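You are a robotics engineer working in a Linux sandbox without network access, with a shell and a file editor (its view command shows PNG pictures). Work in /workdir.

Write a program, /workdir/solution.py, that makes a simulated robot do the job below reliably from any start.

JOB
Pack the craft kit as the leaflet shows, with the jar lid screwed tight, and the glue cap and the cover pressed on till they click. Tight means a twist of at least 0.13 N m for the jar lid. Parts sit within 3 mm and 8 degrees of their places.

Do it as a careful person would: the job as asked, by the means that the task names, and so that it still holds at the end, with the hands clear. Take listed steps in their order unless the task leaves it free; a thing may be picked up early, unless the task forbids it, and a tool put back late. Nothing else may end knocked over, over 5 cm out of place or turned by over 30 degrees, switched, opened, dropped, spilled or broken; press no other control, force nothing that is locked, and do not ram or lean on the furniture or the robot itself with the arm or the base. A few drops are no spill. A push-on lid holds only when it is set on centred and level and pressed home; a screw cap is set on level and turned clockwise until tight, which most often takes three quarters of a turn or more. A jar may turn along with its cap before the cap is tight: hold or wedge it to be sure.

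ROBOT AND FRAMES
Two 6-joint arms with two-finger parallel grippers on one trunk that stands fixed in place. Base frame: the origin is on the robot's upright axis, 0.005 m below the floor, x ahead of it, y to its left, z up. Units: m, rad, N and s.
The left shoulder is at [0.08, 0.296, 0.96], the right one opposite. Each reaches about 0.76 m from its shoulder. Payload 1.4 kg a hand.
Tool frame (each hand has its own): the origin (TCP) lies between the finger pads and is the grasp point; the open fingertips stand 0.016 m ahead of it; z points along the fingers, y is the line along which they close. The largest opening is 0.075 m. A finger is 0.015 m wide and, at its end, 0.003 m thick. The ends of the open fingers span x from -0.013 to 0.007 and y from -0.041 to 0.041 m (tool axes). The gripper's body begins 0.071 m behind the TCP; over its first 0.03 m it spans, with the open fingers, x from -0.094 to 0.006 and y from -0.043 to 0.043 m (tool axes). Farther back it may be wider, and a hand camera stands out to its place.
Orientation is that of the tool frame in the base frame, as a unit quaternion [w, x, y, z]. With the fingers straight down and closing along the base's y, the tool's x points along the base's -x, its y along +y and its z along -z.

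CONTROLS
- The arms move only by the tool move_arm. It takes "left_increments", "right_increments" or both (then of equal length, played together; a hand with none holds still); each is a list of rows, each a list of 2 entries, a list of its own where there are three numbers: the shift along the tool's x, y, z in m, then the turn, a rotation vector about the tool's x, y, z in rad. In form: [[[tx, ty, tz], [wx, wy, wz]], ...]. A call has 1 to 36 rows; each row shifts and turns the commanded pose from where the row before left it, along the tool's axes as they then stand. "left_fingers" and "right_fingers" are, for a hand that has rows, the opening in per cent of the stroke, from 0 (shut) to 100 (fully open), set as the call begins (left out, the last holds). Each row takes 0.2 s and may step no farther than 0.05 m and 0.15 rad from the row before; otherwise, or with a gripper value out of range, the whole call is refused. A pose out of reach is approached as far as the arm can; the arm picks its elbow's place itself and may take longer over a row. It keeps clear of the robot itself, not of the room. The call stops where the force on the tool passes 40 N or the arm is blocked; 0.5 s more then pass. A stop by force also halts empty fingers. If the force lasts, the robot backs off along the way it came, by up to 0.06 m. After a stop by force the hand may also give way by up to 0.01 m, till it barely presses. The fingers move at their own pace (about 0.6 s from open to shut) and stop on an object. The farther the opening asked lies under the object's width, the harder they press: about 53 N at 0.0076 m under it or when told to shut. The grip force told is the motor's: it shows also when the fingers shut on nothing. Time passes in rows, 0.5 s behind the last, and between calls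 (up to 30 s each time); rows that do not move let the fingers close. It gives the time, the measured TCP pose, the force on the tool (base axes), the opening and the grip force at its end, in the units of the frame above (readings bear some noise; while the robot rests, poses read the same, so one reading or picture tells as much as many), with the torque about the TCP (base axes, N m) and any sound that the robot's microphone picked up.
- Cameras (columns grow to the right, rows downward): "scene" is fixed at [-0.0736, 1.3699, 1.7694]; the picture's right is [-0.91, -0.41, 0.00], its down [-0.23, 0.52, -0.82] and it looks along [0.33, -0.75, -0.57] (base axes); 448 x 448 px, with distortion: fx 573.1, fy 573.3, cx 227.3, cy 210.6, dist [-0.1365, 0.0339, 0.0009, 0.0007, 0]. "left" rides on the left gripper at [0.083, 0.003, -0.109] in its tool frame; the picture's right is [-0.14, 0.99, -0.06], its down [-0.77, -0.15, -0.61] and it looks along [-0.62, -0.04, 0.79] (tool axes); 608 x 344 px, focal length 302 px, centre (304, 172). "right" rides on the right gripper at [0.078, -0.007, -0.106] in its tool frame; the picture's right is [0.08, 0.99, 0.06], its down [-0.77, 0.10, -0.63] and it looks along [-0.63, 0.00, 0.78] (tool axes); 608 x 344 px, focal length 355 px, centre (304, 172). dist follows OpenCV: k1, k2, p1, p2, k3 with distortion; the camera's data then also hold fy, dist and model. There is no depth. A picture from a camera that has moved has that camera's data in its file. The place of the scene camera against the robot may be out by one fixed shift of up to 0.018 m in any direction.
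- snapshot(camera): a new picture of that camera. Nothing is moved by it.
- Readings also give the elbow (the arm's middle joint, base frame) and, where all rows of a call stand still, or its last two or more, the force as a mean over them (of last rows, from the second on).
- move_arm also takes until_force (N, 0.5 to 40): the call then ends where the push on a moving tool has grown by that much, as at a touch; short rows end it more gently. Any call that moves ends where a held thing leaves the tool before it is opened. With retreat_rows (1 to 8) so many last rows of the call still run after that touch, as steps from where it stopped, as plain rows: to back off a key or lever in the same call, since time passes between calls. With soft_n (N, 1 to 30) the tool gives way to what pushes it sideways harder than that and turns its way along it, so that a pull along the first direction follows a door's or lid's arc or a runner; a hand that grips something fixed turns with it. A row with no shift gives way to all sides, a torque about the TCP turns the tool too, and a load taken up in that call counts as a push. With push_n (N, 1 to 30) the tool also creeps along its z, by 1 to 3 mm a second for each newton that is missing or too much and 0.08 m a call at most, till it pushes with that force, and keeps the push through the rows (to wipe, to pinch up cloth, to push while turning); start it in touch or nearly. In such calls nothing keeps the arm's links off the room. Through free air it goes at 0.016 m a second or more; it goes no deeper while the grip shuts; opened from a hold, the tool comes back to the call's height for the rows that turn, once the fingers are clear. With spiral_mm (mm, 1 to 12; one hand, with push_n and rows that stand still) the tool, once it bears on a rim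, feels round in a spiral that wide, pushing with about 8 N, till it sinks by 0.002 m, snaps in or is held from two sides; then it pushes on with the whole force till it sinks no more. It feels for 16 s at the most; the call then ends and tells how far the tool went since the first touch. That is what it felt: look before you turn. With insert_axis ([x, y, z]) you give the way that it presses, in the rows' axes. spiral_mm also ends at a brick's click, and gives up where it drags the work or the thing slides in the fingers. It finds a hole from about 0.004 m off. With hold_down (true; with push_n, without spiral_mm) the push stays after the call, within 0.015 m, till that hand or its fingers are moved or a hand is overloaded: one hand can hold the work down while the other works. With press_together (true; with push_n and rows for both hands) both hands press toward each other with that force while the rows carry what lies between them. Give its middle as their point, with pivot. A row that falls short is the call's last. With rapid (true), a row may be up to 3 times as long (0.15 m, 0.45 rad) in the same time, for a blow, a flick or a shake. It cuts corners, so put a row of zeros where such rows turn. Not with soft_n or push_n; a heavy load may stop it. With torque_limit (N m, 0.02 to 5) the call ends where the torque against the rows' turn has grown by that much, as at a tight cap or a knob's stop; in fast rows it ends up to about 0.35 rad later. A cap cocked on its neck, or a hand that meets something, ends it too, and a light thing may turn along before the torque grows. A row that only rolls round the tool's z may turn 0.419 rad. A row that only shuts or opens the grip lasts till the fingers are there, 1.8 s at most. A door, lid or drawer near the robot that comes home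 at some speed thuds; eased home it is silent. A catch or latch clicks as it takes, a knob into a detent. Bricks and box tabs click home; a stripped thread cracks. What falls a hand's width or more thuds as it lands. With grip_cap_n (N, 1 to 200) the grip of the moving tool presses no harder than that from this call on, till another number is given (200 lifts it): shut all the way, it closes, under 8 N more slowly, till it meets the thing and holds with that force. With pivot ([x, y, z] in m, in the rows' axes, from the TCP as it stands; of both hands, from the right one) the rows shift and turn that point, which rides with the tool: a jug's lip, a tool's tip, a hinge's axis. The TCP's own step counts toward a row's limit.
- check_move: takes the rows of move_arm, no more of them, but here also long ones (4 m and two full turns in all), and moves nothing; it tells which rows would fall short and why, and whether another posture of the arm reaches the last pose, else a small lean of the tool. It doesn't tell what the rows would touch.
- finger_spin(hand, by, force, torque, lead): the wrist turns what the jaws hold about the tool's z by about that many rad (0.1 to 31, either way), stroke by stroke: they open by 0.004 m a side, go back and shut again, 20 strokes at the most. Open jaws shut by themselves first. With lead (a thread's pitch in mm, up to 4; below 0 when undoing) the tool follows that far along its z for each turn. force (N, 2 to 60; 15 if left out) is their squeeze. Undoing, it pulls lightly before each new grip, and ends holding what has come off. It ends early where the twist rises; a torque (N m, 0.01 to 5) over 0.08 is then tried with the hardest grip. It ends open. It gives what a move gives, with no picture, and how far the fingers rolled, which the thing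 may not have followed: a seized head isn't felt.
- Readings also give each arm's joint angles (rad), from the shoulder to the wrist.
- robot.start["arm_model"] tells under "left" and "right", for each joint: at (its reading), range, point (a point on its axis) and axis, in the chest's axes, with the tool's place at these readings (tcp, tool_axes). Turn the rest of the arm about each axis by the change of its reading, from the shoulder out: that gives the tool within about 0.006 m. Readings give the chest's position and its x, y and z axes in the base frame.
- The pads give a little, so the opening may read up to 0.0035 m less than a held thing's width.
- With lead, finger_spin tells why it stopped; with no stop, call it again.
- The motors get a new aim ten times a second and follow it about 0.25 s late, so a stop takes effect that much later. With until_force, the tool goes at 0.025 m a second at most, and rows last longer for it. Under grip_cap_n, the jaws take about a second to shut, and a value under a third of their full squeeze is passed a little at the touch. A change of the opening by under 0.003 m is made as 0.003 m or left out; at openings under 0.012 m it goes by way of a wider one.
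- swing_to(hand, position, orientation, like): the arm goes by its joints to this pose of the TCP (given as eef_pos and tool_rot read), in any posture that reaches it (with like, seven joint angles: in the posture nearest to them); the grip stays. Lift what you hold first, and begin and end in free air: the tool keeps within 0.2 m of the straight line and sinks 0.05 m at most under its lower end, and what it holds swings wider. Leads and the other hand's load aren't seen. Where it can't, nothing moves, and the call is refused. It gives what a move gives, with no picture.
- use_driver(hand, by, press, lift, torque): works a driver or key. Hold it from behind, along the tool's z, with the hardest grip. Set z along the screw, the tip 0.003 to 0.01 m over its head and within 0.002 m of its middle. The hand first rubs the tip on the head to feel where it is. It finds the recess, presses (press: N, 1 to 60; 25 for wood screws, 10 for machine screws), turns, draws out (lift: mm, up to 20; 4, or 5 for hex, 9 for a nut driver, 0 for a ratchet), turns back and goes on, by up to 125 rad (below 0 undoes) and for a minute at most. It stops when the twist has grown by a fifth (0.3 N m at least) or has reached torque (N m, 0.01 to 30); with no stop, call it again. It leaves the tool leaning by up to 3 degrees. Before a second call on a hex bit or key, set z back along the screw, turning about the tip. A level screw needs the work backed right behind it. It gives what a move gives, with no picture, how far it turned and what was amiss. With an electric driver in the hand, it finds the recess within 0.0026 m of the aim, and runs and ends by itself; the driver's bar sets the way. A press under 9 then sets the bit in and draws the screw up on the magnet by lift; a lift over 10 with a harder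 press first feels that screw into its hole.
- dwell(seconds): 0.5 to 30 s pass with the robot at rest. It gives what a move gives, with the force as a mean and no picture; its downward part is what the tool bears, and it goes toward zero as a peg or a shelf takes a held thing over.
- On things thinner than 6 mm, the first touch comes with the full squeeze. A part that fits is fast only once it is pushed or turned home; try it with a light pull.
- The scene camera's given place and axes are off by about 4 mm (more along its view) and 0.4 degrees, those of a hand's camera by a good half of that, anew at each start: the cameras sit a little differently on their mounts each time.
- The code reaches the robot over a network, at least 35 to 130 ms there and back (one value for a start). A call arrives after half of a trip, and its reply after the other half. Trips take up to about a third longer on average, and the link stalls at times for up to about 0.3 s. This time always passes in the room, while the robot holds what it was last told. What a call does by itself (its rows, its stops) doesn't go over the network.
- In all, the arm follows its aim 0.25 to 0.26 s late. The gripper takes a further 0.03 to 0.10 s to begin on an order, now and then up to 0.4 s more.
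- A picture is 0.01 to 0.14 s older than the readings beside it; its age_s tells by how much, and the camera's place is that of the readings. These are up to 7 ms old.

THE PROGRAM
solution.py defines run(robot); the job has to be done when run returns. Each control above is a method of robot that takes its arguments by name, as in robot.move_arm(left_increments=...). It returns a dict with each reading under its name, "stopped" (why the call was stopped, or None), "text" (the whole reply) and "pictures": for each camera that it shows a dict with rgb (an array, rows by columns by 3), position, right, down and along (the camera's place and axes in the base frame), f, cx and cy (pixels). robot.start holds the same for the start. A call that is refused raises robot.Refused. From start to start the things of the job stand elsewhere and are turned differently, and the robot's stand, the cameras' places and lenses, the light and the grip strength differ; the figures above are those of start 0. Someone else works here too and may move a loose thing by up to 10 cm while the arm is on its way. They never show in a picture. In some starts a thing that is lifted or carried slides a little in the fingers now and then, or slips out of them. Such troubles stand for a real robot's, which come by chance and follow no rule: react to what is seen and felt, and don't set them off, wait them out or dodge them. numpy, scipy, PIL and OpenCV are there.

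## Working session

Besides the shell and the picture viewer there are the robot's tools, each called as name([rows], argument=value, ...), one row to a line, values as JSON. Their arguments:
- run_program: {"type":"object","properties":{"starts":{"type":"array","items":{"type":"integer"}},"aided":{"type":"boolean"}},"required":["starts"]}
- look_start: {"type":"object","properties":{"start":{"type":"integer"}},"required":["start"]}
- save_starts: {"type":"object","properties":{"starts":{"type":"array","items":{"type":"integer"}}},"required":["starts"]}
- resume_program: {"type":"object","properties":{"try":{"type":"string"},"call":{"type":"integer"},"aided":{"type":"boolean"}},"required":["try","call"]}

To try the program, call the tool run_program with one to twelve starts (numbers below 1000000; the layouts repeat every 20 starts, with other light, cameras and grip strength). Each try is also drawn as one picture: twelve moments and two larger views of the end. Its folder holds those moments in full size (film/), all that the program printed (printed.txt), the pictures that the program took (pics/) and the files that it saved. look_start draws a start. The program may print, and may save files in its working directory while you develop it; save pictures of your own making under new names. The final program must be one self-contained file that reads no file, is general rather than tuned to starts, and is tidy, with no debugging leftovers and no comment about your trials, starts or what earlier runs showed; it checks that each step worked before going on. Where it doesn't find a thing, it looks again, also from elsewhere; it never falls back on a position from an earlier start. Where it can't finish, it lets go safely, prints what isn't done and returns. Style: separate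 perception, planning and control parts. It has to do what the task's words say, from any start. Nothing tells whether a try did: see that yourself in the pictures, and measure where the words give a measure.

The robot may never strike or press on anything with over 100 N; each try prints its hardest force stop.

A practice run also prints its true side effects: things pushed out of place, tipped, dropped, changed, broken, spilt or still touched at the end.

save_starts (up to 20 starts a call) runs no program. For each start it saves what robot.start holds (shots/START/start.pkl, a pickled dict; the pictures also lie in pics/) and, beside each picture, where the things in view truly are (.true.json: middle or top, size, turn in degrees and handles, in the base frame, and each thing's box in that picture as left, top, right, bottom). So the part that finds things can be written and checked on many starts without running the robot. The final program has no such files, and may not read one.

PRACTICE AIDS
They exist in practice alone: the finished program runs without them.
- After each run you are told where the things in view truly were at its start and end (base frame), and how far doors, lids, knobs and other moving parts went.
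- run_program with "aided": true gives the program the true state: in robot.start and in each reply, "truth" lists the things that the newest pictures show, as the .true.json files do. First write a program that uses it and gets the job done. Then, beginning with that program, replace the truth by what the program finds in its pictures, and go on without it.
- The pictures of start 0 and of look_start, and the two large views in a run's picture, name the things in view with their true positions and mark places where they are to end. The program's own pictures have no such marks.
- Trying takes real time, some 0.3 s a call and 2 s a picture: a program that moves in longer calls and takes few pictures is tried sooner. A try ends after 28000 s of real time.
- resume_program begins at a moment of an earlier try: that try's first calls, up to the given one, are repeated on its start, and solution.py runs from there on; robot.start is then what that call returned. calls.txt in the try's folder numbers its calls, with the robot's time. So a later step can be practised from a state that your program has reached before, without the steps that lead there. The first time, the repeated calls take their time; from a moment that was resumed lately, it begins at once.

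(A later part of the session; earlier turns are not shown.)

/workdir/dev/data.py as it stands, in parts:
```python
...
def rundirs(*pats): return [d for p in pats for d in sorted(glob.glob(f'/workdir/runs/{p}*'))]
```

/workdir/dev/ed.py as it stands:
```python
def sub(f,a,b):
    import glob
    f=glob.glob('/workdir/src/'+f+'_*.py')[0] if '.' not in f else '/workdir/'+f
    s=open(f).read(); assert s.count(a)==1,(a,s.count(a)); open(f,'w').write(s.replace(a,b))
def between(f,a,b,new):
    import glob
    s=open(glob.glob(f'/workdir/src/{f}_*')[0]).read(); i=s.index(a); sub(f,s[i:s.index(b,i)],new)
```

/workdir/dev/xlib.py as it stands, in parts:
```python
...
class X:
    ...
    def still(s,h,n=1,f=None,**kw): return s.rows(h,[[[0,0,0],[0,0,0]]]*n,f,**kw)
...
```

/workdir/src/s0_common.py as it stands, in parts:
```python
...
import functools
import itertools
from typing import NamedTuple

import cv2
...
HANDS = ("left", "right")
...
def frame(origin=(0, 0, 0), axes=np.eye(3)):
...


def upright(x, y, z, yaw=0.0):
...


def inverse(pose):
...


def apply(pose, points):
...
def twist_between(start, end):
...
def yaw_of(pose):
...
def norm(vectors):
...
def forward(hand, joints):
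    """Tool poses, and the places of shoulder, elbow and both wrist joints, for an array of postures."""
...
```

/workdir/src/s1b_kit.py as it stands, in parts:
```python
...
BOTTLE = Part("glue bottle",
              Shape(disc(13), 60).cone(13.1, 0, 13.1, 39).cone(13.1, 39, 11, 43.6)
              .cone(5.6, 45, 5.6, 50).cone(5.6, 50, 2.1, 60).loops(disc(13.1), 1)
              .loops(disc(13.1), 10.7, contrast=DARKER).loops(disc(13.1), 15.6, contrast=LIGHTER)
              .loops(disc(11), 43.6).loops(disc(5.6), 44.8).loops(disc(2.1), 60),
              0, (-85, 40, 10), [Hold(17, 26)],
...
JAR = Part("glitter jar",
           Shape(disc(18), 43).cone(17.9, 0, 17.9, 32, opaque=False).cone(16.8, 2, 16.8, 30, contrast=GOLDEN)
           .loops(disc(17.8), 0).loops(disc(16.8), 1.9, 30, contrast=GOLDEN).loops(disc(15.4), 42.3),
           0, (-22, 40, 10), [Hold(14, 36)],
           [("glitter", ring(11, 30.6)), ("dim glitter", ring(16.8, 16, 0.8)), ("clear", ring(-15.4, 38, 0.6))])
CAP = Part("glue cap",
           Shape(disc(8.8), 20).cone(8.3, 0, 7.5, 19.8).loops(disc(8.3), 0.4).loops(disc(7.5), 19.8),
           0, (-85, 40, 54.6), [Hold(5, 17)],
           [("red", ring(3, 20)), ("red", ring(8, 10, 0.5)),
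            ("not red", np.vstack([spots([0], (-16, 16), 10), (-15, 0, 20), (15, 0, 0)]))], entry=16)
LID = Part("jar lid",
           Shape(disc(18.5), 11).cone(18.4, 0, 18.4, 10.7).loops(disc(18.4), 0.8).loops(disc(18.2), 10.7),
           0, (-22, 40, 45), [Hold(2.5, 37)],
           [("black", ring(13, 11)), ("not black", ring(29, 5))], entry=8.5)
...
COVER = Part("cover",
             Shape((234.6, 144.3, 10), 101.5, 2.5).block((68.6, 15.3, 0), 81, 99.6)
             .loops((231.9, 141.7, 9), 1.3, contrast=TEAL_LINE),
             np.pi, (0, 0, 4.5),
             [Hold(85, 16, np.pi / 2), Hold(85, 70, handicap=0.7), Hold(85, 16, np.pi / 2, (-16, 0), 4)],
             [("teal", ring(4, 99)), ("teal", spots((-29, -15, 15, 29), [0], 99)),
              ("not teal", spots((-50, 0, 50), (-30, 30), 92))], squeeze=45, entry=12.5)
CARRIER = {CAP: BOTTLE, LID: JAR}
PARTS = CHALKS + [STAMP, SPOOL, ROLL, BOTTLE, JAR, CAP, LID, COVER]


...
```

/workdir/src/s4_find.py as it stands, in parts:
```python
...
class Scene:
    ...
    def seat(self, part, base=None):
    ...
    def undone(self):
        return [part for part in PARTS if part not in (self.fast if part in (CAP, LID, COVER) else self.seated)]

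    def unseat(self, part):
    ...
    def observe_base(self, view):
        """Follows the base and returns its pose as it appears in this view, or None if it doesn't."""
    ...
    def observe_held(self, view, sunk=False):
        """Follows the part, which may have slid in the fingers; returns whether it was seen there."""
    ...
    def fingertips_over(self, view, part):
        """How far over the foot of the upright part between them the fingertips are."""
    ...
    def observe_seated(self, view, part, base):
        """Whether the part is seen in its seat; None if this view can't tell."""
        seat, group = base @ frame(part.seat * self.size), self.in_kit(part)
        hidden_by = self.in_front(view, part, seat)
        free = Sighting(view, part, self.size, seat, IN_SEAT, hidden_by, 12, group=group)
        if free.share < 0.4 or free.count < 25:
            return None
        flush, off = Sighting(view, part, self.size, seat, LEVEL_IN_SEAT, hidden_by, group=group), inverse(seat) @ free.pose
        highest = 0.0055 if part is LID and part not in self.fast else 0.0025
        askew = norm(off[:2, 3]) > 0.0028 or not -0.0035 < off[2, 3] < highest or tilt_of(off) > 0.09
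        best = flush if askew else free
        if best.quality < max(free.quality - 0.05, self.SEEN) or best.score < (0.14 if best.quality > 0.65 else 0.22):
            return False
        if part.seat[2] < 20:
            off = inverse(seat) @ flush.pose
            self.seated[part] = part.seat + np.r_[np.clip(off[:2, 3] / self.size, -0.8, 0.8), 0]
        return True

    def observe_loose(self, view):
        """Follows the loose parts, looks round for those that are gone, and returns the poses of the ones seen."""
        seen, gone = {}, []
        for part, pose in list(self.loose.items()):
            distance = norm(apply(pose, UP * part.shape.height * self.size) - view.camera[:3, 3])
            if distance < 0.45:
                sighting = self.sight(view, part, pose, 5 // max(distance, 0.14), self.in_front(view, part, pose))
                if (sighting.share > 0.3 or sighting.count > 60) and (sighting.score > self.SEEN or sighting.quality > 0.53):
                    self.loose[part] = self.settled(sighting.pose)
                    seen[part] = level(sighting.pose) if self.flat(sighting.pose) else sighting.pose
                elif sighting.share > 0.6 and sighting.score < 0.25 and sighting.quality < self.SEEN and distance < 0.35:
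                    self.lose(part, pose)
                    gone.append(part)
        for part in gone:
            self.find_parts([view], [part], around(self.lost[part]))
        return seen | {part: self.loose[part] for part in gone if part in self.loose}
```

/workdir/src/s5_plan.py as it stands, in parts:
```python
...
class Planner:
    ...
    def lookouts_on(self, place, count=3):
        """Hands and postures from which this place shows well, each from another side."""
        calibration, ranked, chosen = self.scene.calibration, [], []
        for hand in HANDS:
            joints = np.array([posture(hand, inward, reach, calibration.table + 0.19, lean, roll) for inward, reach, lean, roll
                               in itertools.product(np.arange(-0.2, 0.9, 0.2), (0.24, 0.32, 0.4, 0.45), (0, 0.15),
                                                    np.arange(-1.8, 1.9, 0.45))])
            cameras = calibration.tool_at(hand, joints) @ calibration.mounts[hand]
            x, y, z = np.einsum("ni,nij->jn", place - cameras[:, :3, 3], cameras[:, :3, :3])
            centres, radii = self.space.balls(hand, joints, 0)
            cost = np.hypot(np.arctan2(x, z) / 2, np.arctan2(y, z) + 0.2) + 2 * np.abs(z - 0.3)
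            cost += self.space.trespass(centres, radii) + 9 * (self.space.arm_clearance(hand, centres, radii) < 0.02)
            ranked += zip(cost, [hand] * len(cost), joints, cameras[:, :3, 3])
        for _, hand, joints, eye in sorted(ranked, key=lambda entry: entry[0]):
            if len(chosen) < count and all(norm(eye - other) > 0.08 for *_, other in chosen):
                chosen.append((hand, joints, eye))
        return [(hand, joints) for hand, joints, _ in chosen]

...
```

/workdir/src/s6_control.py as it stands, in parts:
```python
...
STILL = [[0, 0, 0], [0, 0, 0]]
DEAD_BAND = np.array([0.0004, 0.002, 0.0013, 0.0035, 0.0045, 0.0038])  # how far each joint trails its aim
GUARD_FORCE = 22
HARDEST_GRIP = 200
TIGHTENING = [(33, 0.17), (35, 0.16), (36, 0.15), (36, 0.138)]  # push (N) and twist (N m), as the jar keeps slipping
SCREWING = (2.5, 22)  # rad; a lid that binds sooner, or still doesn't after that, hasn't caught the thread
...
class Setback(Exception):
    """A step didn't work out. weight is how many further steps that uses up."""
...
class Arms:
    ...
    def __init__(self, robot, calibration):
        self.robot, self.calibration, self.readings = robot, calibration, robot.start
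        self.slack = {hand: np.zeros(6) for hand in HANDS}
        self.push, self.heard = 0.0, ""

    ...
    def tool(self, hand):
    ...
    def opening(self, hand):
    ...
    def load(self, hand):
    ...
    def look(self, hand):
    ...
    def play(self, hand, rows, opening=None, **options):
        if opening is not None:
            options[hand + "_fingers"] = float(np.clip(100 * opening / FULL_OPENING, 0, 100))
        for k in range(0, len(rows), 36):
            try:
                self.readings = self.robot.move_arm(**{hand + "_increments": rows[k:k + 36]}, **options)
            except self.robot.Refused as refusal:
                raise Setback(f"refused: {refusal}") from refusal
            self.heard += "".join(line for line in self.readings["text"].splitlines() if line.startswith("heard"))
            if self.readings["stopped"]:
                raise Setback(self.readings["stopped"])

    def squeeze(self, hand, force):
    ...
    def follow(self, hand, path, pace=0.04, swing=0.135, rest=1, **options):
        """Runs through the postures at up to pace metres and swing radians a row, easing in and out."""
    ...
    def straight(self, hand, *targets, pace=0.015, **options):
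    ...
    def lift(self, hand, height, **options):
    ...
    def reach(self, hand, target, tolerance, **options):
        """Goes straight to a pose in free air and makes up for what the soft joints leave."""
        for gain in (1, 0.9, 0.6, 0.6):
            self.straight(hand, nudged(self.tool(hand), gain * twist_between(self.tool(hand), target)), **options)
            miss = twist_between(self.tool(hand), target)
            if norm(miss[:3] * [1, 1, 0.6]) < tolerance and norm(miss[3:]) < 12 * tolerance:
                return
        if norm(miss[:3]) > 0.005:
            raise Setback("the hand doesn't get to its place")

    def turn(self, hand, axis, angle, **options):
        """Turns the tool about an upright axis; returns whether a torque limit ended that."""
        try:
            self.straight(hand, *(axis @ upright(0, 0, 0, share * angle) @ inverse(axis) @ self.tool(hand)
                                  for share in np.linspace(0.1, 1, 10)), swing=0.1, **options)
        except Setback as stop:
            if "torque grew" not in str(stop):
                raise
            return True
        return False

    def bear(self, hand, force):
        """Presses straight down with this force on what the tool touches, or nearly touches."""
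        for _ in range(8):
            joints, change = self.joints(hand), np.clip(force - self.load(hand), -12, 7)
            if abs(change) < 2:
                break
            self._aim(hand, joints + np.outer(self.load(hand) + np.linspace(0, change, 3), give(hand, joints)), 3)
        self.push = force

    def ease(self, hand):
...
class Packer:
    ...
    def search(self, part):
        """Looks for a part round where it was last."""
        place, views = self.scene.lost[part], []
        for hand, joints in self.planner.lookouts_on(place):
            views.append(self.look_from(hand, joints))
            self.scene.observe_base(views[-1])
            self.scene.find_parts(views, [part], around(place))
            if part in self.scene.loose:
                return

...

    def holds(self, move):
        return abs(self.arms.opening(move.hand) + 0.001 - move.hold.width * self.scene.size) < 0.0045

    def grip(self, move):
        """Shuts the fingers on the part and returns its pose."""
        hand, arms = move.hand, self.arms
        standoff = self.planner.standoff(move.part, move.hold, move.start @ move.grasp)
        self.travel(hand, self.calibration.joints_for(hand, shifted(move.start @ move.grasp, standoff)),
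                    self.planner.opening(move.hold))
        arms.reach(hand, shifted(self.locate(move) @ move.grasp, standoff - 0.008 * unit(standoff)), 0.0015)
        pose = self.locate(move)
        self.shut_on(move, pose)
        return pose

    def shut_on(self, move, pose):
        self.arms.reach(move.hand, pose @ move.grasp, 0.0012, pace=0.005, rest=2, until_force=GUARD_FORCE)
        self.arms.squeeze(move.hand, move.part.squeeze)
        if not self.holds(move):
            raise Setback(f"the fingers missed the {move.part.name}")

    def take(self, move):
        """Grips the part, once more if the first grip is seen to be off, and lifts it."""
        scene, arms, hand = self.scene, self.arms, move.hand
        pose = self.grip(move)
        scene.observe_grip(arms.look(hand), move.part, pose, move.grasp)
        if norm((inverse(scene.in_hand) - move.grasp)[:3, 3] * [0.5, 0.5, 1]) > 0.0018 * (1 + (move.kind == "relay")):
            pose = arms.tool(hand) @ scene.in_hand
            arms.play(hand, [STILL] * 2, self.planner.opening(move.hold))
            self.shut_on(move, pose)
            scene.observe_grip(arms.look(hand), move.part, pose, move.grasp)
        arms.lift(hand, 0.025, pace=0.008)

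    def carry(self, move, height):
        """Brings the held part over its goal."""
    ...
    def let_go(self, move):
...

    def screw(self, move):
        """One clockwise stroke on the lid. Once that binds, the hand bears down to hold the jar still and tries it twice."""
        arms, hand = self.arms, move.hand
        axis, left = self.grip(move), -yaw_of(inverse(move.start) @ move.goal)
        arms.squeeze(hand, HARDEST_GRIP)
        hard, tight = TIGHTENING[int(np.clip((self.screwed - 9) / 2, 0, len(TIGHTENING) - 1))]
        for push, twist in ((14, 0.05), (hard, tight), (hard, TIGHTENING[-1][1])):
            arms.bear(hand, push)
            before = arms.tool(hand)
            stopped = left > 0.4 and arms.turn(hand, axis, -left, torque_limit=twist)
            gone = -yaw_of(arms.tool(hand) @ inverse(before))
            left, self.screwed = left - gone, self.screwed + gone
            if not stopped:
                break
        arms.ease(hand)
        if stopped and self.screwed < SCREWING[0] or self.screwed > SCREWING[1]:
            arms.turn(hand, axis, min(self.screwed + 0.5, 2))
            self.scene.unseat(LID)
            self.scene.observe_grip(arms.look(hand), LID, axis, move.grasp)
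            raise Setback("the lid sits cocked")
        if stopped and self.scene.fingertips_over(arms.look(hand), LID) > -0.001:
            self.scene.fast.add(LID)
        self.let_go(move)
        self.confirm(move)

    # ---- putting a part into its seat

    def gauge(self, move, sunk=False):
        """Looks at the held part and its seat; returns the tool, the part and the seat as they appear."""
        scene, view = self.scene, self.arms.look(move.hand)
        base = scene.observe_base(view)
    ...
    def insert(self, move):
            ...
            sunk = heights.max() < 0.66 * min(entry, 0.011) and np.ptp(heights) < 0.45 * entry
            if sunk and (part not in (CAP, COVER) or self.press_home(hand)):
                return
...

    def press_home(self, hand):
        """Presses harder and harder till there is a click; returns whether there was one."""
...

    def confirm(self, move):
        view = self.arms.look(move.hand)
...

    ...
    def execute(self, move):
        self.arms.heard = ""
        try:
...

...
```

```bash
cd /workdir/dev && ./lg 027 . "DONE|SETB|MOVE"; tac ../runs/027_start110/log.txt | sed '/^MOVE/q' | tac | grep -E "^  !?#|gauge" | grep -v pic | sed -E 's/ +/ /g' | cut -c1-125
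```

```text
MOVE @454 jar lid screw right lean0 w37 cost-2.0 [410.3 -50.7] [410.3 -50.7] cpu1
 DONE jar lid TRUE [ 0.6 -1. ] z[ 3.5 13.5] tilt0 yaw6.0 2.1 False
MOVE @470 jar lid screw right lean0 w37 cost-2.0 [410.2 -50.6] [410.2 -50.6] cpu2
 DONE jar lid TRUE [ 0.6 -0. ] z[ 2.5 12.5] tilt0 yaw246.0 4.2 False
MOVE @485 jar lid screw right lean0 w37 cost-2.0 [409.9 -50.6] [409.9 -50.6] cpu3
 DONE jar lid TRUE [ 0.6 -0. ] z[ 1.5 11.5] tilt0 yaw127.0 6.3 False
MOVE @502 jar lid screw right lean0 w37 cost-2.0 [409.8 -50.5] [409.8 -50.5] cpu4
 DONE jar lid TRUE [ 0.6 -1. ] z[ 0.5 10.5] tilt0 yaw7.0 8.3 False
MOVE @520 jar lid screw right lean0 w37 cost-2.0 [409.5 -50.6] [409.5 -50.6] cpu5
 #521 move r n21 t840.9 [416.2 -46.4 830.5] F [0.5 0.6 1.2] Mz -0.01 o 0.0506 
 #523 move r n2 t842.3 [415.5 -46.2 820.6] F [-1.8 -0.9 0.8] Mz 0.02 o 0.0506 
 #525 move r n7 t844.8 [414. -45.5 808.2] F [ 0.1 -0.1 0.7] Mz 0.0 o 0.0506 {'until_force': 22} 
 #526 move r n3 t846.0 [415.3 -46.3 806.2] F [-3.3 -3.5 0.2] Mz -0.02 o 0.0506 {'until_force': 22} 
 #527 move r n3 t847.8 [415.3 -46.3 806.4] F [0.2 0.5 0.7] Mz 0.0 o 0.0348 {'grip_cap_n': 25} 
 #528 move r n3 t849.0 [415.3 -46.3 806.4] F [0.6 1.5 0.8] Mz -0.02 o 0.0346 {'grip_cap_n': 200} 
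 #529 move r n5 t850.6 [415.2 -46.4 805.1] F [-2.9 -2.1 7. ] Mz 0.03 o 0.0346 
 #530 move r n5 t852.2 [414.3 -46.1 804.2] F [-1.6 -2. 12.7] Mz -0.01 o 0.0346 
 !#531 move r n24 t856.8 [413.6 -47.5 805. ] F [0.1 0.3 3.6] Mz -0.02 o 0.0346 {'torque_limit': 0.05} stopped in row 11 (righ
 #532 move r n5 t858.4 [413.4 -47.5 804.2] F [ 3.2 2.2 10.5] Mz -0.04 o 0.0346 
 #533 move r n5 t860.0 [413.5 -47.8 803.3] F [-0.7 -0.6 13.2] Mz -0.02 o 0.0346 
 #534 move r n5 t861.6 [412.9 -47.4 802.3] F [-1. -0.3 17.2] Mz -0.04 o 0.0346 
 #535 move r n5 t863.2 [411.5 -48.3 800.4] F [ 1.8 2. 25.4] Mz 0.0 o 0.0346 
 #536 move r n5 t864.8 [410.7 -48.8 798.9] F [ 1.4 0.5 29.8] Mz 0.0 o 0.0346 
 #537 move r n5 t866.4 [410. -48.6 797.8] F [ 1.7 2.3 29.9] Mz 0.02 o 0.0346 
 #538 move r n5 t868.0 [409.5 -49.3 795.3] F [ 1.1 1. 30.1] Mz 0.04 o 0.0346 
 #539 move r n5 t869.6 [409.2 -49.4 794.8] F [ 2.6 1.5 32.4] Mz -0.02 o 0.0346 
 !#540 move r n16 t872.2 [412. -47.6 802.9] F [-1. -0.7 13.9] Mz -0.01 o 0.0346 {'torque_limit': 0.17} stopped in row 5 (righ
 #541 move r n5 t873.8 [411.7 -47.7 801.9] F [ 0.1 -0.7 17.7] Mz 0.0 o 0.0346 
 #542 move r n5 t875.4 [410.9 -48.5 800.5] F [ 0.5 1.2 24.4] Mz 0.01 o 0.0346 
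 #543 move r n5 t877.0 [409.5 -49.4 798.6] F [ 2.9 1.6 30. ] Mz 0.0 o 0.0346 
 #544 move r n5 t878.6 [409.3 -49.8 797.5] F [ 1.5 1. 30. ] Mz 0.01 o 0.0346 
 #545 move r n5 t880.2 [408.8 -50.4 796. ] F [ 3.5 0.9 29.3] Mz 0.0 o 0.0346 
 #546 move r n5 t881.8 [408.4 -50.5 794.7] F [ 1.1 0.3 31. ] Mz 0.0 o 0.0346 
 #547 move r n5 t883.4 [408.4 -50.7 794.6] F [ 0.3 1. 31.7] Mz 0.0 o 0.0346 
 !#548 move r n13 t884.6 [411.5 -48.2 802.9] F [-2. -1.3 12.7] Mz -0.05 o 0.0346 {'torque_limit': 0.138} stopped in row 3 (ri
 #549 move r n5 t886.2 [412. -48.4 804.4] F [3.1 2.7 7.8] Mz 0.0 o 0.0346 
 #550 move r n5 t887.8 [411.7 -48.5 805.3] F [-0.9 -0.3 -0.4] Mz -0.01 o 0.0346 
 #551 move r n5 t889.4 [412.1 -48.8 804.9] F [1.9 1.8 2.8] Mz -0.03 o 0.0346 
 gauge tips 2.0
 #553 move r n2 t890.8 [410.1 -50. 803.8] F [-3.6 -3. 0.6] Mz 0.0 o 0.0504 
 #554 move r n7 t892.8 [408.2 -50.9 823.5] F [ 1.2 -0.4 -0.8] Mz 0.04 o 0.0504 
 #556 move r n13 t896.5 [416.3 -47.3 829. ] F [ 3.1 1.1 -0.2] Mz -0.04 o 0.0504 
 #558 move r n2 t898.0 [414. -47. 820.8] F [ 2.6 3. -0.3] Mz -0.04 o 0.0504 
 #560 move r n7 t900.4 [415.6 -47. 809.7] F [ 0. -1.2 0.7] Mz 0.03 o 0.0504 {'until_force': 22} 
 #561 move r n3 t901.6 [414.8 -46.7 807.5] F [-2.3 -0.8 0.2] Mz 0.01 o 0.0504 {'until_force': 22} 
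 #562 move r n3 t903.6 [414.9 -48.1 807.1] F [ 0.6 0.5 -0.6] Mz -0.03 o 0.0348 {'grip_cap_n': 25} 
 #563 move r n3 t904.8 [415. -48.2 807.1] F [0. 1.1 0.4] Mz 0.01 o 0.0346 {'grip_cap_n': 200} 
 gauge tips 3.0
 gauge tight (345.0, 316.0, 50.3)
 #565 move r n5 t906.6 [414. -47.3 805.8] F [3.1 2.6 8.1] Mz 0.0 o 0.0346 
 #566 move r n5 t908.2 [414.4 -48.4 804.8] F [ 1.6 2.6 12.4] Mz -0.03 o 0.0346 
 #567 move r n5 t909.8 [412.8 -48. 803.6] F [ 0.1 0.7 18.5] Mz 0.04 o 0.0346 
 #568 move r n5 t911.4 [412.1 -48.9 801.9] F [ 0.4 1.4 24.3] Mz 0.0 o 0.0346 
 #569 move r n5 t913.0 [411.1 -49.8 800.7] F [ 0.8 1.6 29.2] Mz 0.02 o 0.0346 
 #570 move r n5 t914.6 [410.2 -50.1 798.5] F [ 1.4 2.4 27.6] Mz 0.01 o 0.0346 
 #571 move r n5 t916.2 [409.6 -51.3 796.1] F [ 1.5 1. 33.1] Mz 0.0 o 0.0346 
 #572 move r n8 t918.5 [408.3 -50.9 796.2] F [ 3.3 0.3 30.9] Mz 0.09 o 0.0346 
 gauge tips 3.1
 gauge slip 30.9 0.09 (346.0, 291.0, 50.6)
 #574 move r n5 t920.3 [407.5 -50.4 795.7] F [ 1.4 0.5 32.5] Mz 0.04 o 0.0346 
 #575 move r n8 t922.5 [406.2 -49.9 795.4] F [ 4.7 0.8 32.9] Mz 0.13 o 0.0346 
 gauge tips 3.1
 gauge slip 32.9 0.13 (340.0, 271.0, 50.6)
 #577 move r n8 t925.0 [404.9 -48.9 795.2] F [ 1.5 -1.7 32.8] Mz 0.12 o 0.0346 
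 gauge tips 3.4
 gauge slip 32.8 0.12 (339.0, 246.0, 50.0)
 #579 move r n8 t927.5 [403.9 -47.4 794.8] F [ 5.4 -1.9 36.9] Mz 0.13 o 0.0346 
 gauge tips 3.1
 gauge slip 36.9 0.13 (338.0, 222.0, 50.6)
 #581 move r n5 t929.3 [404.7 -45.9 799.5] F [ 3.7 -4.4 29.9] Mz 0.02 o 0.0346 
 #582 move r n5 t930.9 [406.9 -44.5 802.4] F [ 3.6 -2.6 21.6] Mz 0.01 o 0.0346 
 #583 move r n5 t932.5 [407. -43.6 803.9] F [ 1.1 -4.7 11.8] Mz 0.0 o 0.0346 
 #584 move r n5 t934.1 [404.2 -39. 805.9] F [-2.9 -3.4 2.6] Mz 0.01 o 0.0346 
 #585 move r n2 t935.3 [403.5 -35.2 805. ] F [-2.9 -2.7 0. ] Mz 0.02 o 0.0506 
 #586 move r n7 t937.3 [403.2 -36.5 824.9] F [ 0.1 0.2 -1.9] Mz -0.01 o 0.0506 
```

```bash
cd /workdir/dev && python - <<'EOF'
from ed import *
between('s6',"    def screw(self, move):","    # ---- putting a part",'''    def screw(self, move):
        """One clockwise stroke on the lid.

        Once the lid binds, the hand bears down to hold the jar still. It has to meet the full twist twice, and then
        turns on a little.
        """
        arms, hand, pose = self.arms, move.hand, self.grip(move)
        centre, left = (inverse(arms.tool(hand)) @ pose)[:3, 3] * [1, 0, 1], -yaw_of(inverse(move.start) @ move.goal)
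        hard, tight = TIGHTENING[int(np.clip((self.screwed - 10) / 2, 0, len(TIGHTENING) - 1))]
        arms.squeeze(hand, HARDEST_GRIP)
        stops = 0
        for push, twist, most in ((14, 0.05, left), (hard, tight, left), (hard, TIGHT, 0.6), (hard, 0.22, 0.7)):
            arms.bear(hand, push)
            stopped, gone = arms.turn(hand, centre, -min(left, most), torque_limit=twist)
            stops, left, self.screwed = stops + stopped, left + gone, self.screwed - gone
            if not stopped or left < 0.6:
                break
        arms.ease(hand)
        if stops > 2 and self.screwed < SCREWING[0] or self.screwed > SCREWING[1]:
            arms.bear(hand, 14)
            arms.turn(hand, centre, -yaw_of(inverse(move.start) @ move.goal) - left + 0.3)
            arms.ease(hand)
            self.scene.unseat(LID)
            raise Setback("the lid hasn't caught the thread")
        if stops > 2 and self.scene.fingertips_over(arms.look(hand), LID) > -0.0015:
            self.scene.fast.add(LID)
        self.let_go(move)
        self.confirm(move)

''')
between('s6',"    def turn(self, hand","    def bear(",'''    def turn(self, hand, centre, angle, **options):
        """Turns about the upright through a point of the tool; returns whether a torque limit ended that, and where."""
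        start, stopped = self.tool(hand), False
        axis = frame(apply(start, centre))
        try:
            self.straight(hand, *(axis @ upright(0, 0, 0, share * angle) @ inverse(axis) @ start
                                  for share in np.linspace(0.1, 1, 10)), swing=0.1, **options)
        except Setback as stop:
            if "torque grew" not in str(stop):
                raise
            stopped = True
        return stopped, yaw_of(self.tool(hand) @ inverse(start))

''')
sub('s6',"        for _ in range(8):\n            joints, change","        for _ in range(11):\n            joints, change")
sub('s6',"TIGHTENING = [(33, 0.17), (35, 0.16), (36, 0.15), (36, 0.138)]","TIGHT = 0.14\nTIGHTENING = [(34, 0.17), (35, 0.16), (36, 0.15), (36, TIGHT)]")
between('s6',"    def press_home(self, hand):","    def confirm(",'''    def press_home(self, move):
        """Presses harder and harder till there is a click; returns whether there was one."""
        for force in (6, 12, 18, 24, 29, 33):
            if not self.arms.clicked:
                if force > 0.6 * move.part.squeeze:
                    self.arms.squeeze(move.hand, force / 0.6)
                self.arms.bear(move.hand, force)
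        return self.arms.clicked

''')
sub('s6',"self.press_home(hand))","self.press_home(move))")
sub('s6','''            self.heard += "".join(line for line in self.readings["text"].splitlines() if line.startswith("heard"))\n''','''            self.clicked |= bool(re.search("^heard.*(snap|click)", self.readings["text"], re.MULTILINE))\n''')
sub('s6','self.push, self.heard = 0.0, ""','self.push, self.clicked = 0.0, False')
sub('s6','self.arms.heard = ""','self.arms.clicked = False')
sub('s0','import itertools\n','import itertools\nimport re\n')
# holds: strict on gripping, lenient later
between('s6',"    def holds(self, move):","    def grip(",'''    def holds(self, move):
        """Whether anything is between the shut fingers; a part that has slid may hang by its neck."""
        return 0.005 < self.arms.opening(move.hand) < move.hold.width * self.scene.size + 0.006

''')
sub('s6','''        if not self.holds(move):
            raise Setback(f"the fingers missed''','''        if abs(self.arms.opening(move.hand) + 0.001 - move.hold.width * self.scene.size) > 0.0045:
            raise Setback(f"the fingers missed''')
sub('s6','''            self.scene.observe_base(views[-1])
            self.scene.find_parts''','''            base = self.scene.observe_base(views[-1])
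            if base is not None and part not in FASTENED and self.scene.observe_seated(views[-1], part, base):
                return
            self.scene.find_parts''')
sub('s1b','CARRIER = {CAP: BOTTLE, LID: JAR}\n','CARRIER = {CAP: BOTTLE, LID: JAR}\nFASTENED = [CAP, LID, COVER]\n')
sub('s1b','BOTTLE, JAR, CAP, LID, COVER]','BOTTLE, JAR] + FASTENED')
sub('s4','part in (CAP, LID, COVER) else','part in FASTENED else')
sub('s4','if part.seat[2] < 20:','if part not in FASTENED:')
sub('s4','sighting.quality > 0.53','sighting.quality > 0.51')
sub('s5','''            cost = np.hypot(np.arctan2(x, z) / 2, np.arctan2(y, z) + 0.2) + 2 * np.abs(z - 0.3)
''','''            behind_fingers = (np.abs(x) < 0.17 * z) & (y > -0.2 * z)
            cost = np.hypot(np.arctan2(x, z) / 2, np.arctan2(y, z) + 0.24) + 2 * np.abs(z - 0.3) + 0.2 * behind_fingers
''')
EOF
cat > t_fol.py <<'EOF'
from data import *
import sys
np.set_printoptions(suppress=True,precision=1,linewidth=200)
print('DEAD',DEAD_BAND*1000)
for d in rundirs(*sys.argv[1:]):
    F=[]; f=open(d+'/follow.pkl','rb')
    try:
        while 1: F.append(pickle.load(f))
    except EOFError: pass
    for h in HANDS:
        G=[x for x in F if x[0]==h and x[7]==0 and abs(x[8])<4]
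        if len(G)<25: continue
        q0,qd,s0,s1,q1=(np.array([x[k] for x in G]) for k in(1,2,3,5,6))
        small=norm((forward(h,q0)[0]-forward(h,qd)[0])[:,:3,3])<.006
        over=(q1-qd)*np.sign(s1); sat=np.abs(s1)>.99*DEAD_BAND; rev=sat&(s0*s1<-.8*DEAD_BAND**2); same=sat&(s0*s1>.8*DEAD_BAND**2)
        e=norm((forward(h,q1)[0]-forward(h,qd)[0])[:,:3,3])*1000
        m=lambda M:np.array([np.median(over[M[:,j],j]) for j in range(6)])*1000
        print(d[-8:],h[0],len(G),'rev',m(rev),'same',m(same),'sd',np.median(np.abs(over),0)*1480,'err small',np.percentile(e[small],[50,90]),'big',np.percentile(e[~small],[50,90]))
EOF
python t_fol.py 025
```

```text
DEAD [0.4 2.  1.3 3.5 4.5 3.8]
start101 l 227 rev [ 0.5 -1.9  1.   0.7  4.2  1.5] same [0.3 0.8 1.  0.5 0.5 1.2] sd [1.2 4.1 7.9 7.  3.7 3. ] err small [1.5 3. ] big [1.7 3.7]
start101 r 106 rev [ 0.7 -1.3  0.1 -0.6  3.8  0. ] same [0.2 0.5 2.4 0.4 1.6 0.1] sd [1.5 4.  8.3 5.6 3.5 3.2] err small [1.5 2.7] big [1.4 2.9]
start104 l 177 rev [ 0.1 -0.8  1.  -0.8  5.8 -1.6] same [ 0.1  1.1  0.4 -1.4  0.9  0.8] sd [2.3 4.8 7.1 6.  5.8 3.8] err small [1.3 2. ] big [1.7 3. ]
start104 r 95 rev [-0.2 -2.1 -2.6  0.8  5.3  2.6] same [ 0.  -0.2 -0.3 -1.6  0.4  1.5] sd [3.4 5.  7.8 7.4 6.5 4.6] err small [1.7 2.4] big [1.9 6.2]
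start105 l 103 rev [-0.3 -2.2  1.   0.5  2.4  0.1] same [ 0.   1.3  1.3 -0.2 -0.3 -0.9] sd [2.4 4.3 6.6 4.9 2.9 2.9] err small [0.9 2.6] big [1.7 3. ]
start105 r 134 rev [ 0.1  0.1  1.4 -0.1  3.4  1.2] same [0.3 1.4 1.4 2.3 0.4 0.7] sd [1.4 4.5 8.3 6.2 2.7 2.3] err small [1.3 2.7] big [1.6 2.8]
start108 l 108 rev [ 0.4 -2.1 -1.7 -1.7  3.9  1.2] same [-0.1  0.4 -0.2 -0.7  0.7 -0.1] sd [1.6 4.4 6.8 5.2 3.  2.4] err small [1.1 2.4] big [1.6 3.2]
start108 r 130 rev [ 0.7 -0.7 -0.1 -0.5  3.9  1.7] same [-0.  -0.1  1.3  1.5  0.7  1.1] sd [1.6 3.9 8.4 5.8 3.7 2.9] err small [1.3 2.8] big [1.6 3.1]
start109 l 219 rev [-0.1 -2.3  1.3  0.6  4.1  0.3] same [ 0.2 -0.4  1.5  1.6  0.3  0.4] sd [1.8 4.6 7.6 5.9 3.2 2.3] err small [1.2 2.5] big [1.8 3.2]
start109 r 79 rev [ 0.3 -3.1 -0.4  1.9  4.1  1.4] same [ 0.2  0.3  3.  -0.7 -0.2  0.3] sd [1.9 5.9 9.4 6.4 3.2 2.6] err small [1.3 2.2] big [1.5 3.4]
start110 l 103 rev [ 0.4 -1.8 -2.2 -1.   3.5  1.9] same [0.4 0.3 0.7 1.5 1.5 0.3] sd [1.8 4.9 9.3 7.4 2.4 2.7] err small [1.4 2.2] big [1.8 3.4]
start110 r 174 rev [ 0.3 -1.6  2.   0.4  3.5  1.9] same [ 0.7  1.   0.9 -0.6  1.   1. ] sd [2.1 4.2 7.1 5.4 3.1 3.1] err small [1.1 2. ] big [1.7 3.3]
```

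```bash
cd /workdir/dev && cat > t_fol2.py <<'EOF'
from data import *
import sys
np.set_printoptions(suppress=True,precision=2,linewidth=200)
G=[]
for d in rundirs(*sys.argv[1:]):
    F=[]; f=open(d+'/follow.pkl','rb')
    try:
        while 1: F.append(pickle.load(f))
    except EOFError: pass
    for a,x in zip(F,F[1:]):
        if a[0]==x[0] and all(y[7]==0 and abs(y[8])<4 for y in(a,x)) and np.abs(a[6]-x[1]).max()<1e-9 and norm((forward(x[0],x[1])[0]-forward(x[0],x[2])[0])[:3,3])<.03: G.append((a,x))
print(len(G))
# Cartesian regression: error = J (b*dslack + a*dq) + c*previous error
A=[];y=[];W=np.array([1000]*3+[200]*3)
for a,x in G:
    h=x[0]; T=forward(h,x[2])[0]; J=np.array([twist_between(T,forward(h,x[2]+1e-5*e)[0])/1e-5 for e in np.eye(6)]).T
    ds=(x[5]-x[3])/DEAD_BAND/1000; prev=twist_between(forward(h,a[2])[0],forward(h,a[6])[0])
    A.append(W[:,None]*np.c_[J*ds,prev*[1,1,1,0,0,0],prev*[0,0,0,1,1,1]]); y.append(W*twist_between(T,forward(h,x[6])[0]))
A=np.vstack(A); y=np.concatenate(y); w=np.ones(len(y))
for _ in range(5):
    p=np.linalg.lstsq(A*w[:,None],y*w,rcond=None)[0]; r=y-A@p; w=1/np.sqrt(1+(r/1.5)**2)
print('now',DEAD_BAND*1000,'better',DEAD_BAND*1000-p[:6],'prev',p[6:]); print(np.median(np.abs(y.reshape(-1,6)),0)*1.48,np.median(np.abs(r.reshape(-1,6)),0)*1.48)
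EOF
python t_fol2.py 025; for s in 101 104 108 109; do python t_fol2.py 025_start$s; done
```

```text
862
now [0.4 2.  1.3 3.5 4.5 3.8] better [0.28 2.52 0.83 2.59 3.45 3.73] prev [-0.25 -0.24]
[0.82 0.79 1.08 0.63 0.66 0.59] [0.74 0.61 0.95 0.56 0.62 0.53]
211
now [0.4 2.  1.3 3.5 4.5 3.8] better [0.23 2.32 0.51 2.4  3.46 3.54] prev [-0.34 -0.26]
[0.9  0.83 1.36 0.71 0.66 0.65] [0.76 0.6  1.03 0.57 0.56 0.58]
74
now [0.4 2.  1.3 3.5 4.5 3.8] better [0.19 2.64 1.36 3.27 3.31 4.44] prev [-0.2  -0.21]
[0.71 0.82 0.91 0.56 0.64 0.56] [0.64 0.56 0.87 0.54 0.52 0.53]
138
now [0.4 2.  1.3 3.5 4.5 3.8] better [0.22 2.84 0.7  2.33 3.28 3.7 ] prev [-0.13 -0.22]
[0.78 0.66 1.07 0.58 0.66 0.61] [0.76 0.48 1.   0.5  0.58 0.51]
166
now [0.4 2.  1.3 3.5 4.5 3.8] better [0.46 2.51 0.9  2.29 3.24 4.04] prev [-0.24 -0.25]
[0.85 0.8  0.96 0.67 0.67 0.59] [0.67 0.59 0.79 0.47 0.61 0.52]
```

```bash
cd /workdir/dev && python - <<'EOF'
from ed import *
sub('s6','[0.0004, 0.002, 0.0013, 0.0035, 0.0045, 0.0038]','[0.0003, 0.0025, 0.0009, 0.0026, 0.0034, 0.0037]')
sub('s6','for gain in (1, 0.9, 0.6, 0.6)','for gain in (1, 0.8, 0.7, 0.6)')
sub('s6','''        arms.lift(hand, 0.025, pace=0.008)

''','''        arms.lift(hand, 0.025, pace=0.008, rest=2)
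        scene.observe_held(arms.look(hand))

''')
EOF
W=150 ./lg 025_start101 . "MOVE|gauge|DONE|SETB" | sed -E 's/ +/ /g' | sed -n 1,75p
```

```text
MOVE @37 yellow chalk relay right lean7 w15 cost1.2 [408.3 -59.6] [ 425. -150.] cpu42
SETBACK the yellow chalk has moved
MOVE @41 orange chalk relay right lean7 w15 cost1.4 [448.3 31.2] [ 450. -200.] cpu43
MOVE @57 glue cap relay left lean0 w17 cost1.0 [434.1 114.5] [375. 225.] cpu45
MOVE @76 base slide left lean27 w22.6 cost0.1 [661.1 100.1] [421.1 40.1] cpu46
MOVE @88 orange chalk seat right lean7 w15 cost0.4 [ 447.4 -199.8] [449.7 -43.5] cpu48
 gauge [-3.7 1. 25.2 -0.5 -0.2 -0.6] TRUE [1.3 4.6] z[26.5 40.5] tilt0 yaw-1.0
 gauge [0.4 0.7 9.7 0.3 0. 0.2] TRUE [ 1.1 -0.4] z[10.5 24.5] tilt1 yaw0.0
 gauge [ 1.5 0.8 12. 0.5 0.1 0.2] TRUE [ 1.1 -1.4] z[12.5 26.5] tilt0 yaw-1.0
 gauge [-0.1 -1.5 9.4 0.1 0.1 0. ] TRUE [-1.9 -0.3] z[ 9.5 23.5] tilt0 yaw-1.0
 gauge [ 1. -1.2 10.5 0.1 -0.1 -0.2] TRUE [-0.9 -1.4] z[10.5 25.5] tilt1 yaw-1.0
 gauge [0.2 0.1 9.1 0.1 0.1 0. ] TRUE [ 0.1 -0.4] z[ 8.5 23.5] tilt1 yaw-1.0
 gaugeS [-0.1 0.7 1.8 0.2 0.1 0.9] TRUE [ 0.1 -0.4] z[ 1.5 16.5] tilt1 yaw-1.0
 DONE orange chalk TRUE [ 0.1 -0.4] z[ 0.5 14.5] tilt0 yaw-1.0
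MOVE @130 yellow chalk seat right lean0 w66 cost0.9 [ 482. -108.] [452.2 -12. ] cpu50
SETBACK the yellow chalk isn't where it was
MOVE @136 yellow chalk seat left lean27 w66 cost1.4 [ 481.6 -102.6] [451.1 -11.2] cpu52
 gauge [ 1.6 -1.1 27.7 0.2 0. -0.1] TRUE [-1.1 -1.4] z[27.5 42.5] tilt1 yaw-180.0
 gauge [-0.5 -1.3 9.7 -0.3 -0. -0.2] TRUE [-1.1 0.6] z[10.5 24.5] tilt0 yaw-180.0
 gauge [0.1 0.7 9.1 0.1 0. 0.2] TRUE [ 0.9 -0.5] z[ 9.5 23.5] tilt1 yaw-180.0
 gaugeS [0.7 0.9 0.5 0. 0.1 0.1] TRUE [ 0.9 -1.5] z[ 0.5 14.5] tilt1 yaw-180.0
 DONE yellow chalk TRUE [-0.1 -0.5] z[ 0.5 14.5] tilt0 yaw-180.0
MOVE @164 grey chalk seat left lean0 w15 cost0.1 [417.5 281.4] [447.8 21. ] cpu53
 gauge [-2.4 -0.3 21.1 1. 0.1 0.2] TRUE [-0.2 3.4] z[22.5 38.5] tilt1 yaw1.0
 gauge [-1. 0.4 10.3 -0.1 0.3 0.5] TRUE [-0.2 1.4] z[10.5 25.5] tilt1 yaw1.0
 gauge [ 0.8 0.6 9.2 -0.1 0.1 0.1] TRUE [-0.3 -0.6] z[ 9.5 24.5] tilt1 yaw0.0
 gauge [0.6 1.9 9. 0.1 0. 0.4] TRUE [ 1.7 -0.6] z[ 9.5 24.5] tilt1 yaw0.0
 gauge [ 0.2 0.5 8.7 0.2 -0.1 -0.1] TRUE [-0.3 -0.6] z[ 9.5 23.5] tilt1 yaw0.0
 gaugeS [ 0.3 0.3 0.7 0.2 -0.3 -0.5] TRUE [-0.3 -0.6] z[ 0.5 14.5] tilt1 yaw0.0
 DONE grey chalk TRUE [-0.3 -0.6] z[ 0.5 14.5] tilt0 yaw0.0
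MOVE @199 pink chalk seat left lean27 w66 cost2.0 [625.2 508.7] [446.6 52.3] cpu56
 gauge [ 3.9 1.7 35. 1.8 -0.3 -0.8] TRUE [-1.6 -3.6] z[33.5 48.5] tilt1 yaw-181.0
 gauge [-1.1 -0.4 9.3 0.3 0.4 -0.3] TRUE [-3.4 1.5] z[ 7.5 23.5] tilt2 yaw-181.0
 gauge [-0.8 -1. 7.5 -0.1 0.2 0.1] TRUE [-3.5 0.5] z[ 6.5 21.5] tilt3 yaw-180.0
 gauge [ 1.5 0.3 11.5 -0.2 -0.3 0.1] TRUE [-2.5 -1.6] z[10.5 25.5] tilt3 yaw-180.0
 gauge [ 0.5 0.9 10.2 -0. -0.1 0.1] TRUE [-1.5 -0.6] z[ 9.5 24.5] tilt3 yaw-180.0
 gaugeS [ 1.3 -1.7 6.6 -1.2 -0.4 0.4] TRUE [-1.5 -0.6] z[ 6.5 21.5] tilt4 yaw-180.0
 gauge [ 3.8 -2.8 16. -2.1 -1.2 0.9] TRUE [-3.1 -3.5] z[14.5 30.5] tilt5 yaw-179.0
 gauge [ 0.2 0.6 11.7 -0. -0.1 -0.3] TRUE [-1. 0.5] z[10.5 25.5] tilt3 yaw-180.0
 gauge [ 1.2 0.2 9.9 -0. -0.1 0.3] TRUE [-2.1 -0.5] z[ 8.5 23.5] tilt3 yaw-180.0
 gauge [-1. 0.3 7.4 0.1 -0. -0.1] TRUE [-1. 1.5] z[ 6.5 21.5] tilt3 yaw-180.0
 gauge [ 0.4 0.2 9.3 0.2 -0.1 0.1] TRUE [-2. 0.5] z[ 8.5 23.5] tilt3 yaw-180.0
 gaugeS [ 0.7 -2.2 6.7 -0.6 -0.3 0.4] TRUE [-2.1 -0.5] z[ 6.5 21.5] tilt3 yaw-180.0
 gauge [ 4.4 -3.6 16.4 -1.7 -1.4 0.3] TRUE [-5.1 -4.4] z[14.5 31.5] tilt5 yaw-180.0
 gauge [ 0.4 -1. 11. 0.3 -0.2 0. ] TRUE [-3.1 -0.5] z[ 9.5 24.5] tilt3 yaw-180.0
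 gaugeS [ 1.1 -3.3 6.7 0. -0.2 0.1] TRUE [-4.1 -1.5] z[ 6.5 21.5] tilt3 yaw-180.0
 gauge [ 5.7 -6.9 16.4 -1.7 -1.5 0.1] TRUE [-8.1 -5.4] z[14.5 31.5] tilt5 yaw-181.0
 gauge [-0.3 1. 11.7 -0.1 -0.2 0.1] TRUE [-1. 0.5] z[10.5 25.5] tilt3 yaw-181.0
 gauge [ 0. 1.2 8.7 -0.1 -0. -0.2] TRUE [-1.1 -0.5] z[ 7.5 22.5] tilt3 yaw-181.0
SETBACK the base has moved
MOVE @268 pink chalk relay left lean40 w66 cost2.1 [626.9 509.2] [475. 425.] cpu61
MOVE @288 pink chalk seat left lean0 w15 cost0.1 [482.4 424.7] [457.4 35.8] cpu62
 gauge [-7.6 -1.6 25.4 -0.6 -0.1 0.4] TRUE [-1.6 9.6] z[27.5 42.5] tilt1 yaw0.0
 gauge [-3.6 0.7 11.9 0.6 0.4 0.3] TRUE [-0.6 4.6] z[12.5 27.5] tilt1 yaw-1.0
 gauge [-2.5 0.3 6. 0.2 0.5 -0.2] TRUE [-0.6 3.6] z[ 6.5 21.5] tilt1 yaw-1.0
 gauge [ 0.2 0.8 11.8 0.5 0.3 0.5] TRUE [-0.6 0.6] z[12.5 26.5] tilt1 yaw-1.0
 gauge [ 2.9 -1.1 12.5 0.1 -0.3 0.3] TRUE [-2.6 -2.4] z[12.5 27.5] tilt1 yaw-1.0
 gauge [ 0.7 0.3 10.9 0.4 -0.1 -0.2] TRUE [-0.6 0.6] z[11.5 25.5] tilt1 yaw-2.0
 gaugeS [ 0.4 0.8 1.5 0.9 0. -0.3] TRUE [ 0.4 -0.4] z[ 0.5 15.5] tilt1 yaw-1.0
 DONE pink chalk TRUE [-0.6 -0.4] z[ 0.5 14.5] tilt0 yaw-1.0
MOVE @325 stamp seat left lean0 w30 cost0.1 [445.8 214.1] [479.8 72.6] cpu65
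 gauge [ 5.1 -2.1 29. -0.6 -0.1 -0. ] TRUE [-2.6 -5.2] z[29.5 55.5] tilt0 yaw-90.0
 gauge [ 0.7 1. 10.8 0.4 -0. -0.2] TRUE [ 0.4 -0.2] z[11.5 36.5] tilt0 yaw-90.0
 gauge [-1.1 0.9 8. 0.1 0.2 -0.1] TRUE [0.4 0.8] z[ 8.5 34.5] tilt0 yaw-90.0
 gauge [ 0.2 0. 9.4 0.1 -0. -0.1] TRUE [-0.6 -0.2] z[ 9.5 35.5] tilt0 yaw-90.0
 gaugeS [ 0.8 -0.4 2. -0.1 -0.2 0.2] TRUE [-0.6 -0.2] z[ 2.5 28.5] tilt0 yaw-90.0
 DONE stamp TRUE [-0.6 -1.2] z[ 0.5 25.5] tilt0 yaw-90.0
MOVE @350 spool seat left lean0 w34 cost0.0 [385. 392.1] [397.4 67.7] cpu67
 gauge [-1. -0. 45.1 -0.2 0.1 0. ] TRUE [0.2 1.2] z[44.9 84.9] tilt0 yaw56.0
 gauge [-0.1 -0.2 25.1 0.1 0.1 -0. ] TRUE [-0.8 -0.8] z[24.9 63.9] tilt0 yaw57.0
 gaugeS [-0.6 0.1 0.5 0.2 -0.2 0. ] TRUE [0.2 0.2] z[-0.1 39.9] tilt0 yaw57.0
 DONE spool TRUE [0.2 0.2] z[-0.1 39.9] tilt0 yaw57.0
MOVE @370 sticker roll seat left lean0 w42 cost0.0 [488.8 327.8] [437.2 109. ] cpu68
 gauge [-0.8 -2.1 33.7 -0.5 -0.1 0. ] TRUE [-2.5 0.9] z[33.9 52.9] tilt0 yaw-75.0
 gauge [-0.1 -0.2 13.5 0.1 0.1 -0. ] TRUE [-0.5 -0.1] z[13.9 32.9] tilt1 yaw-75.0
```

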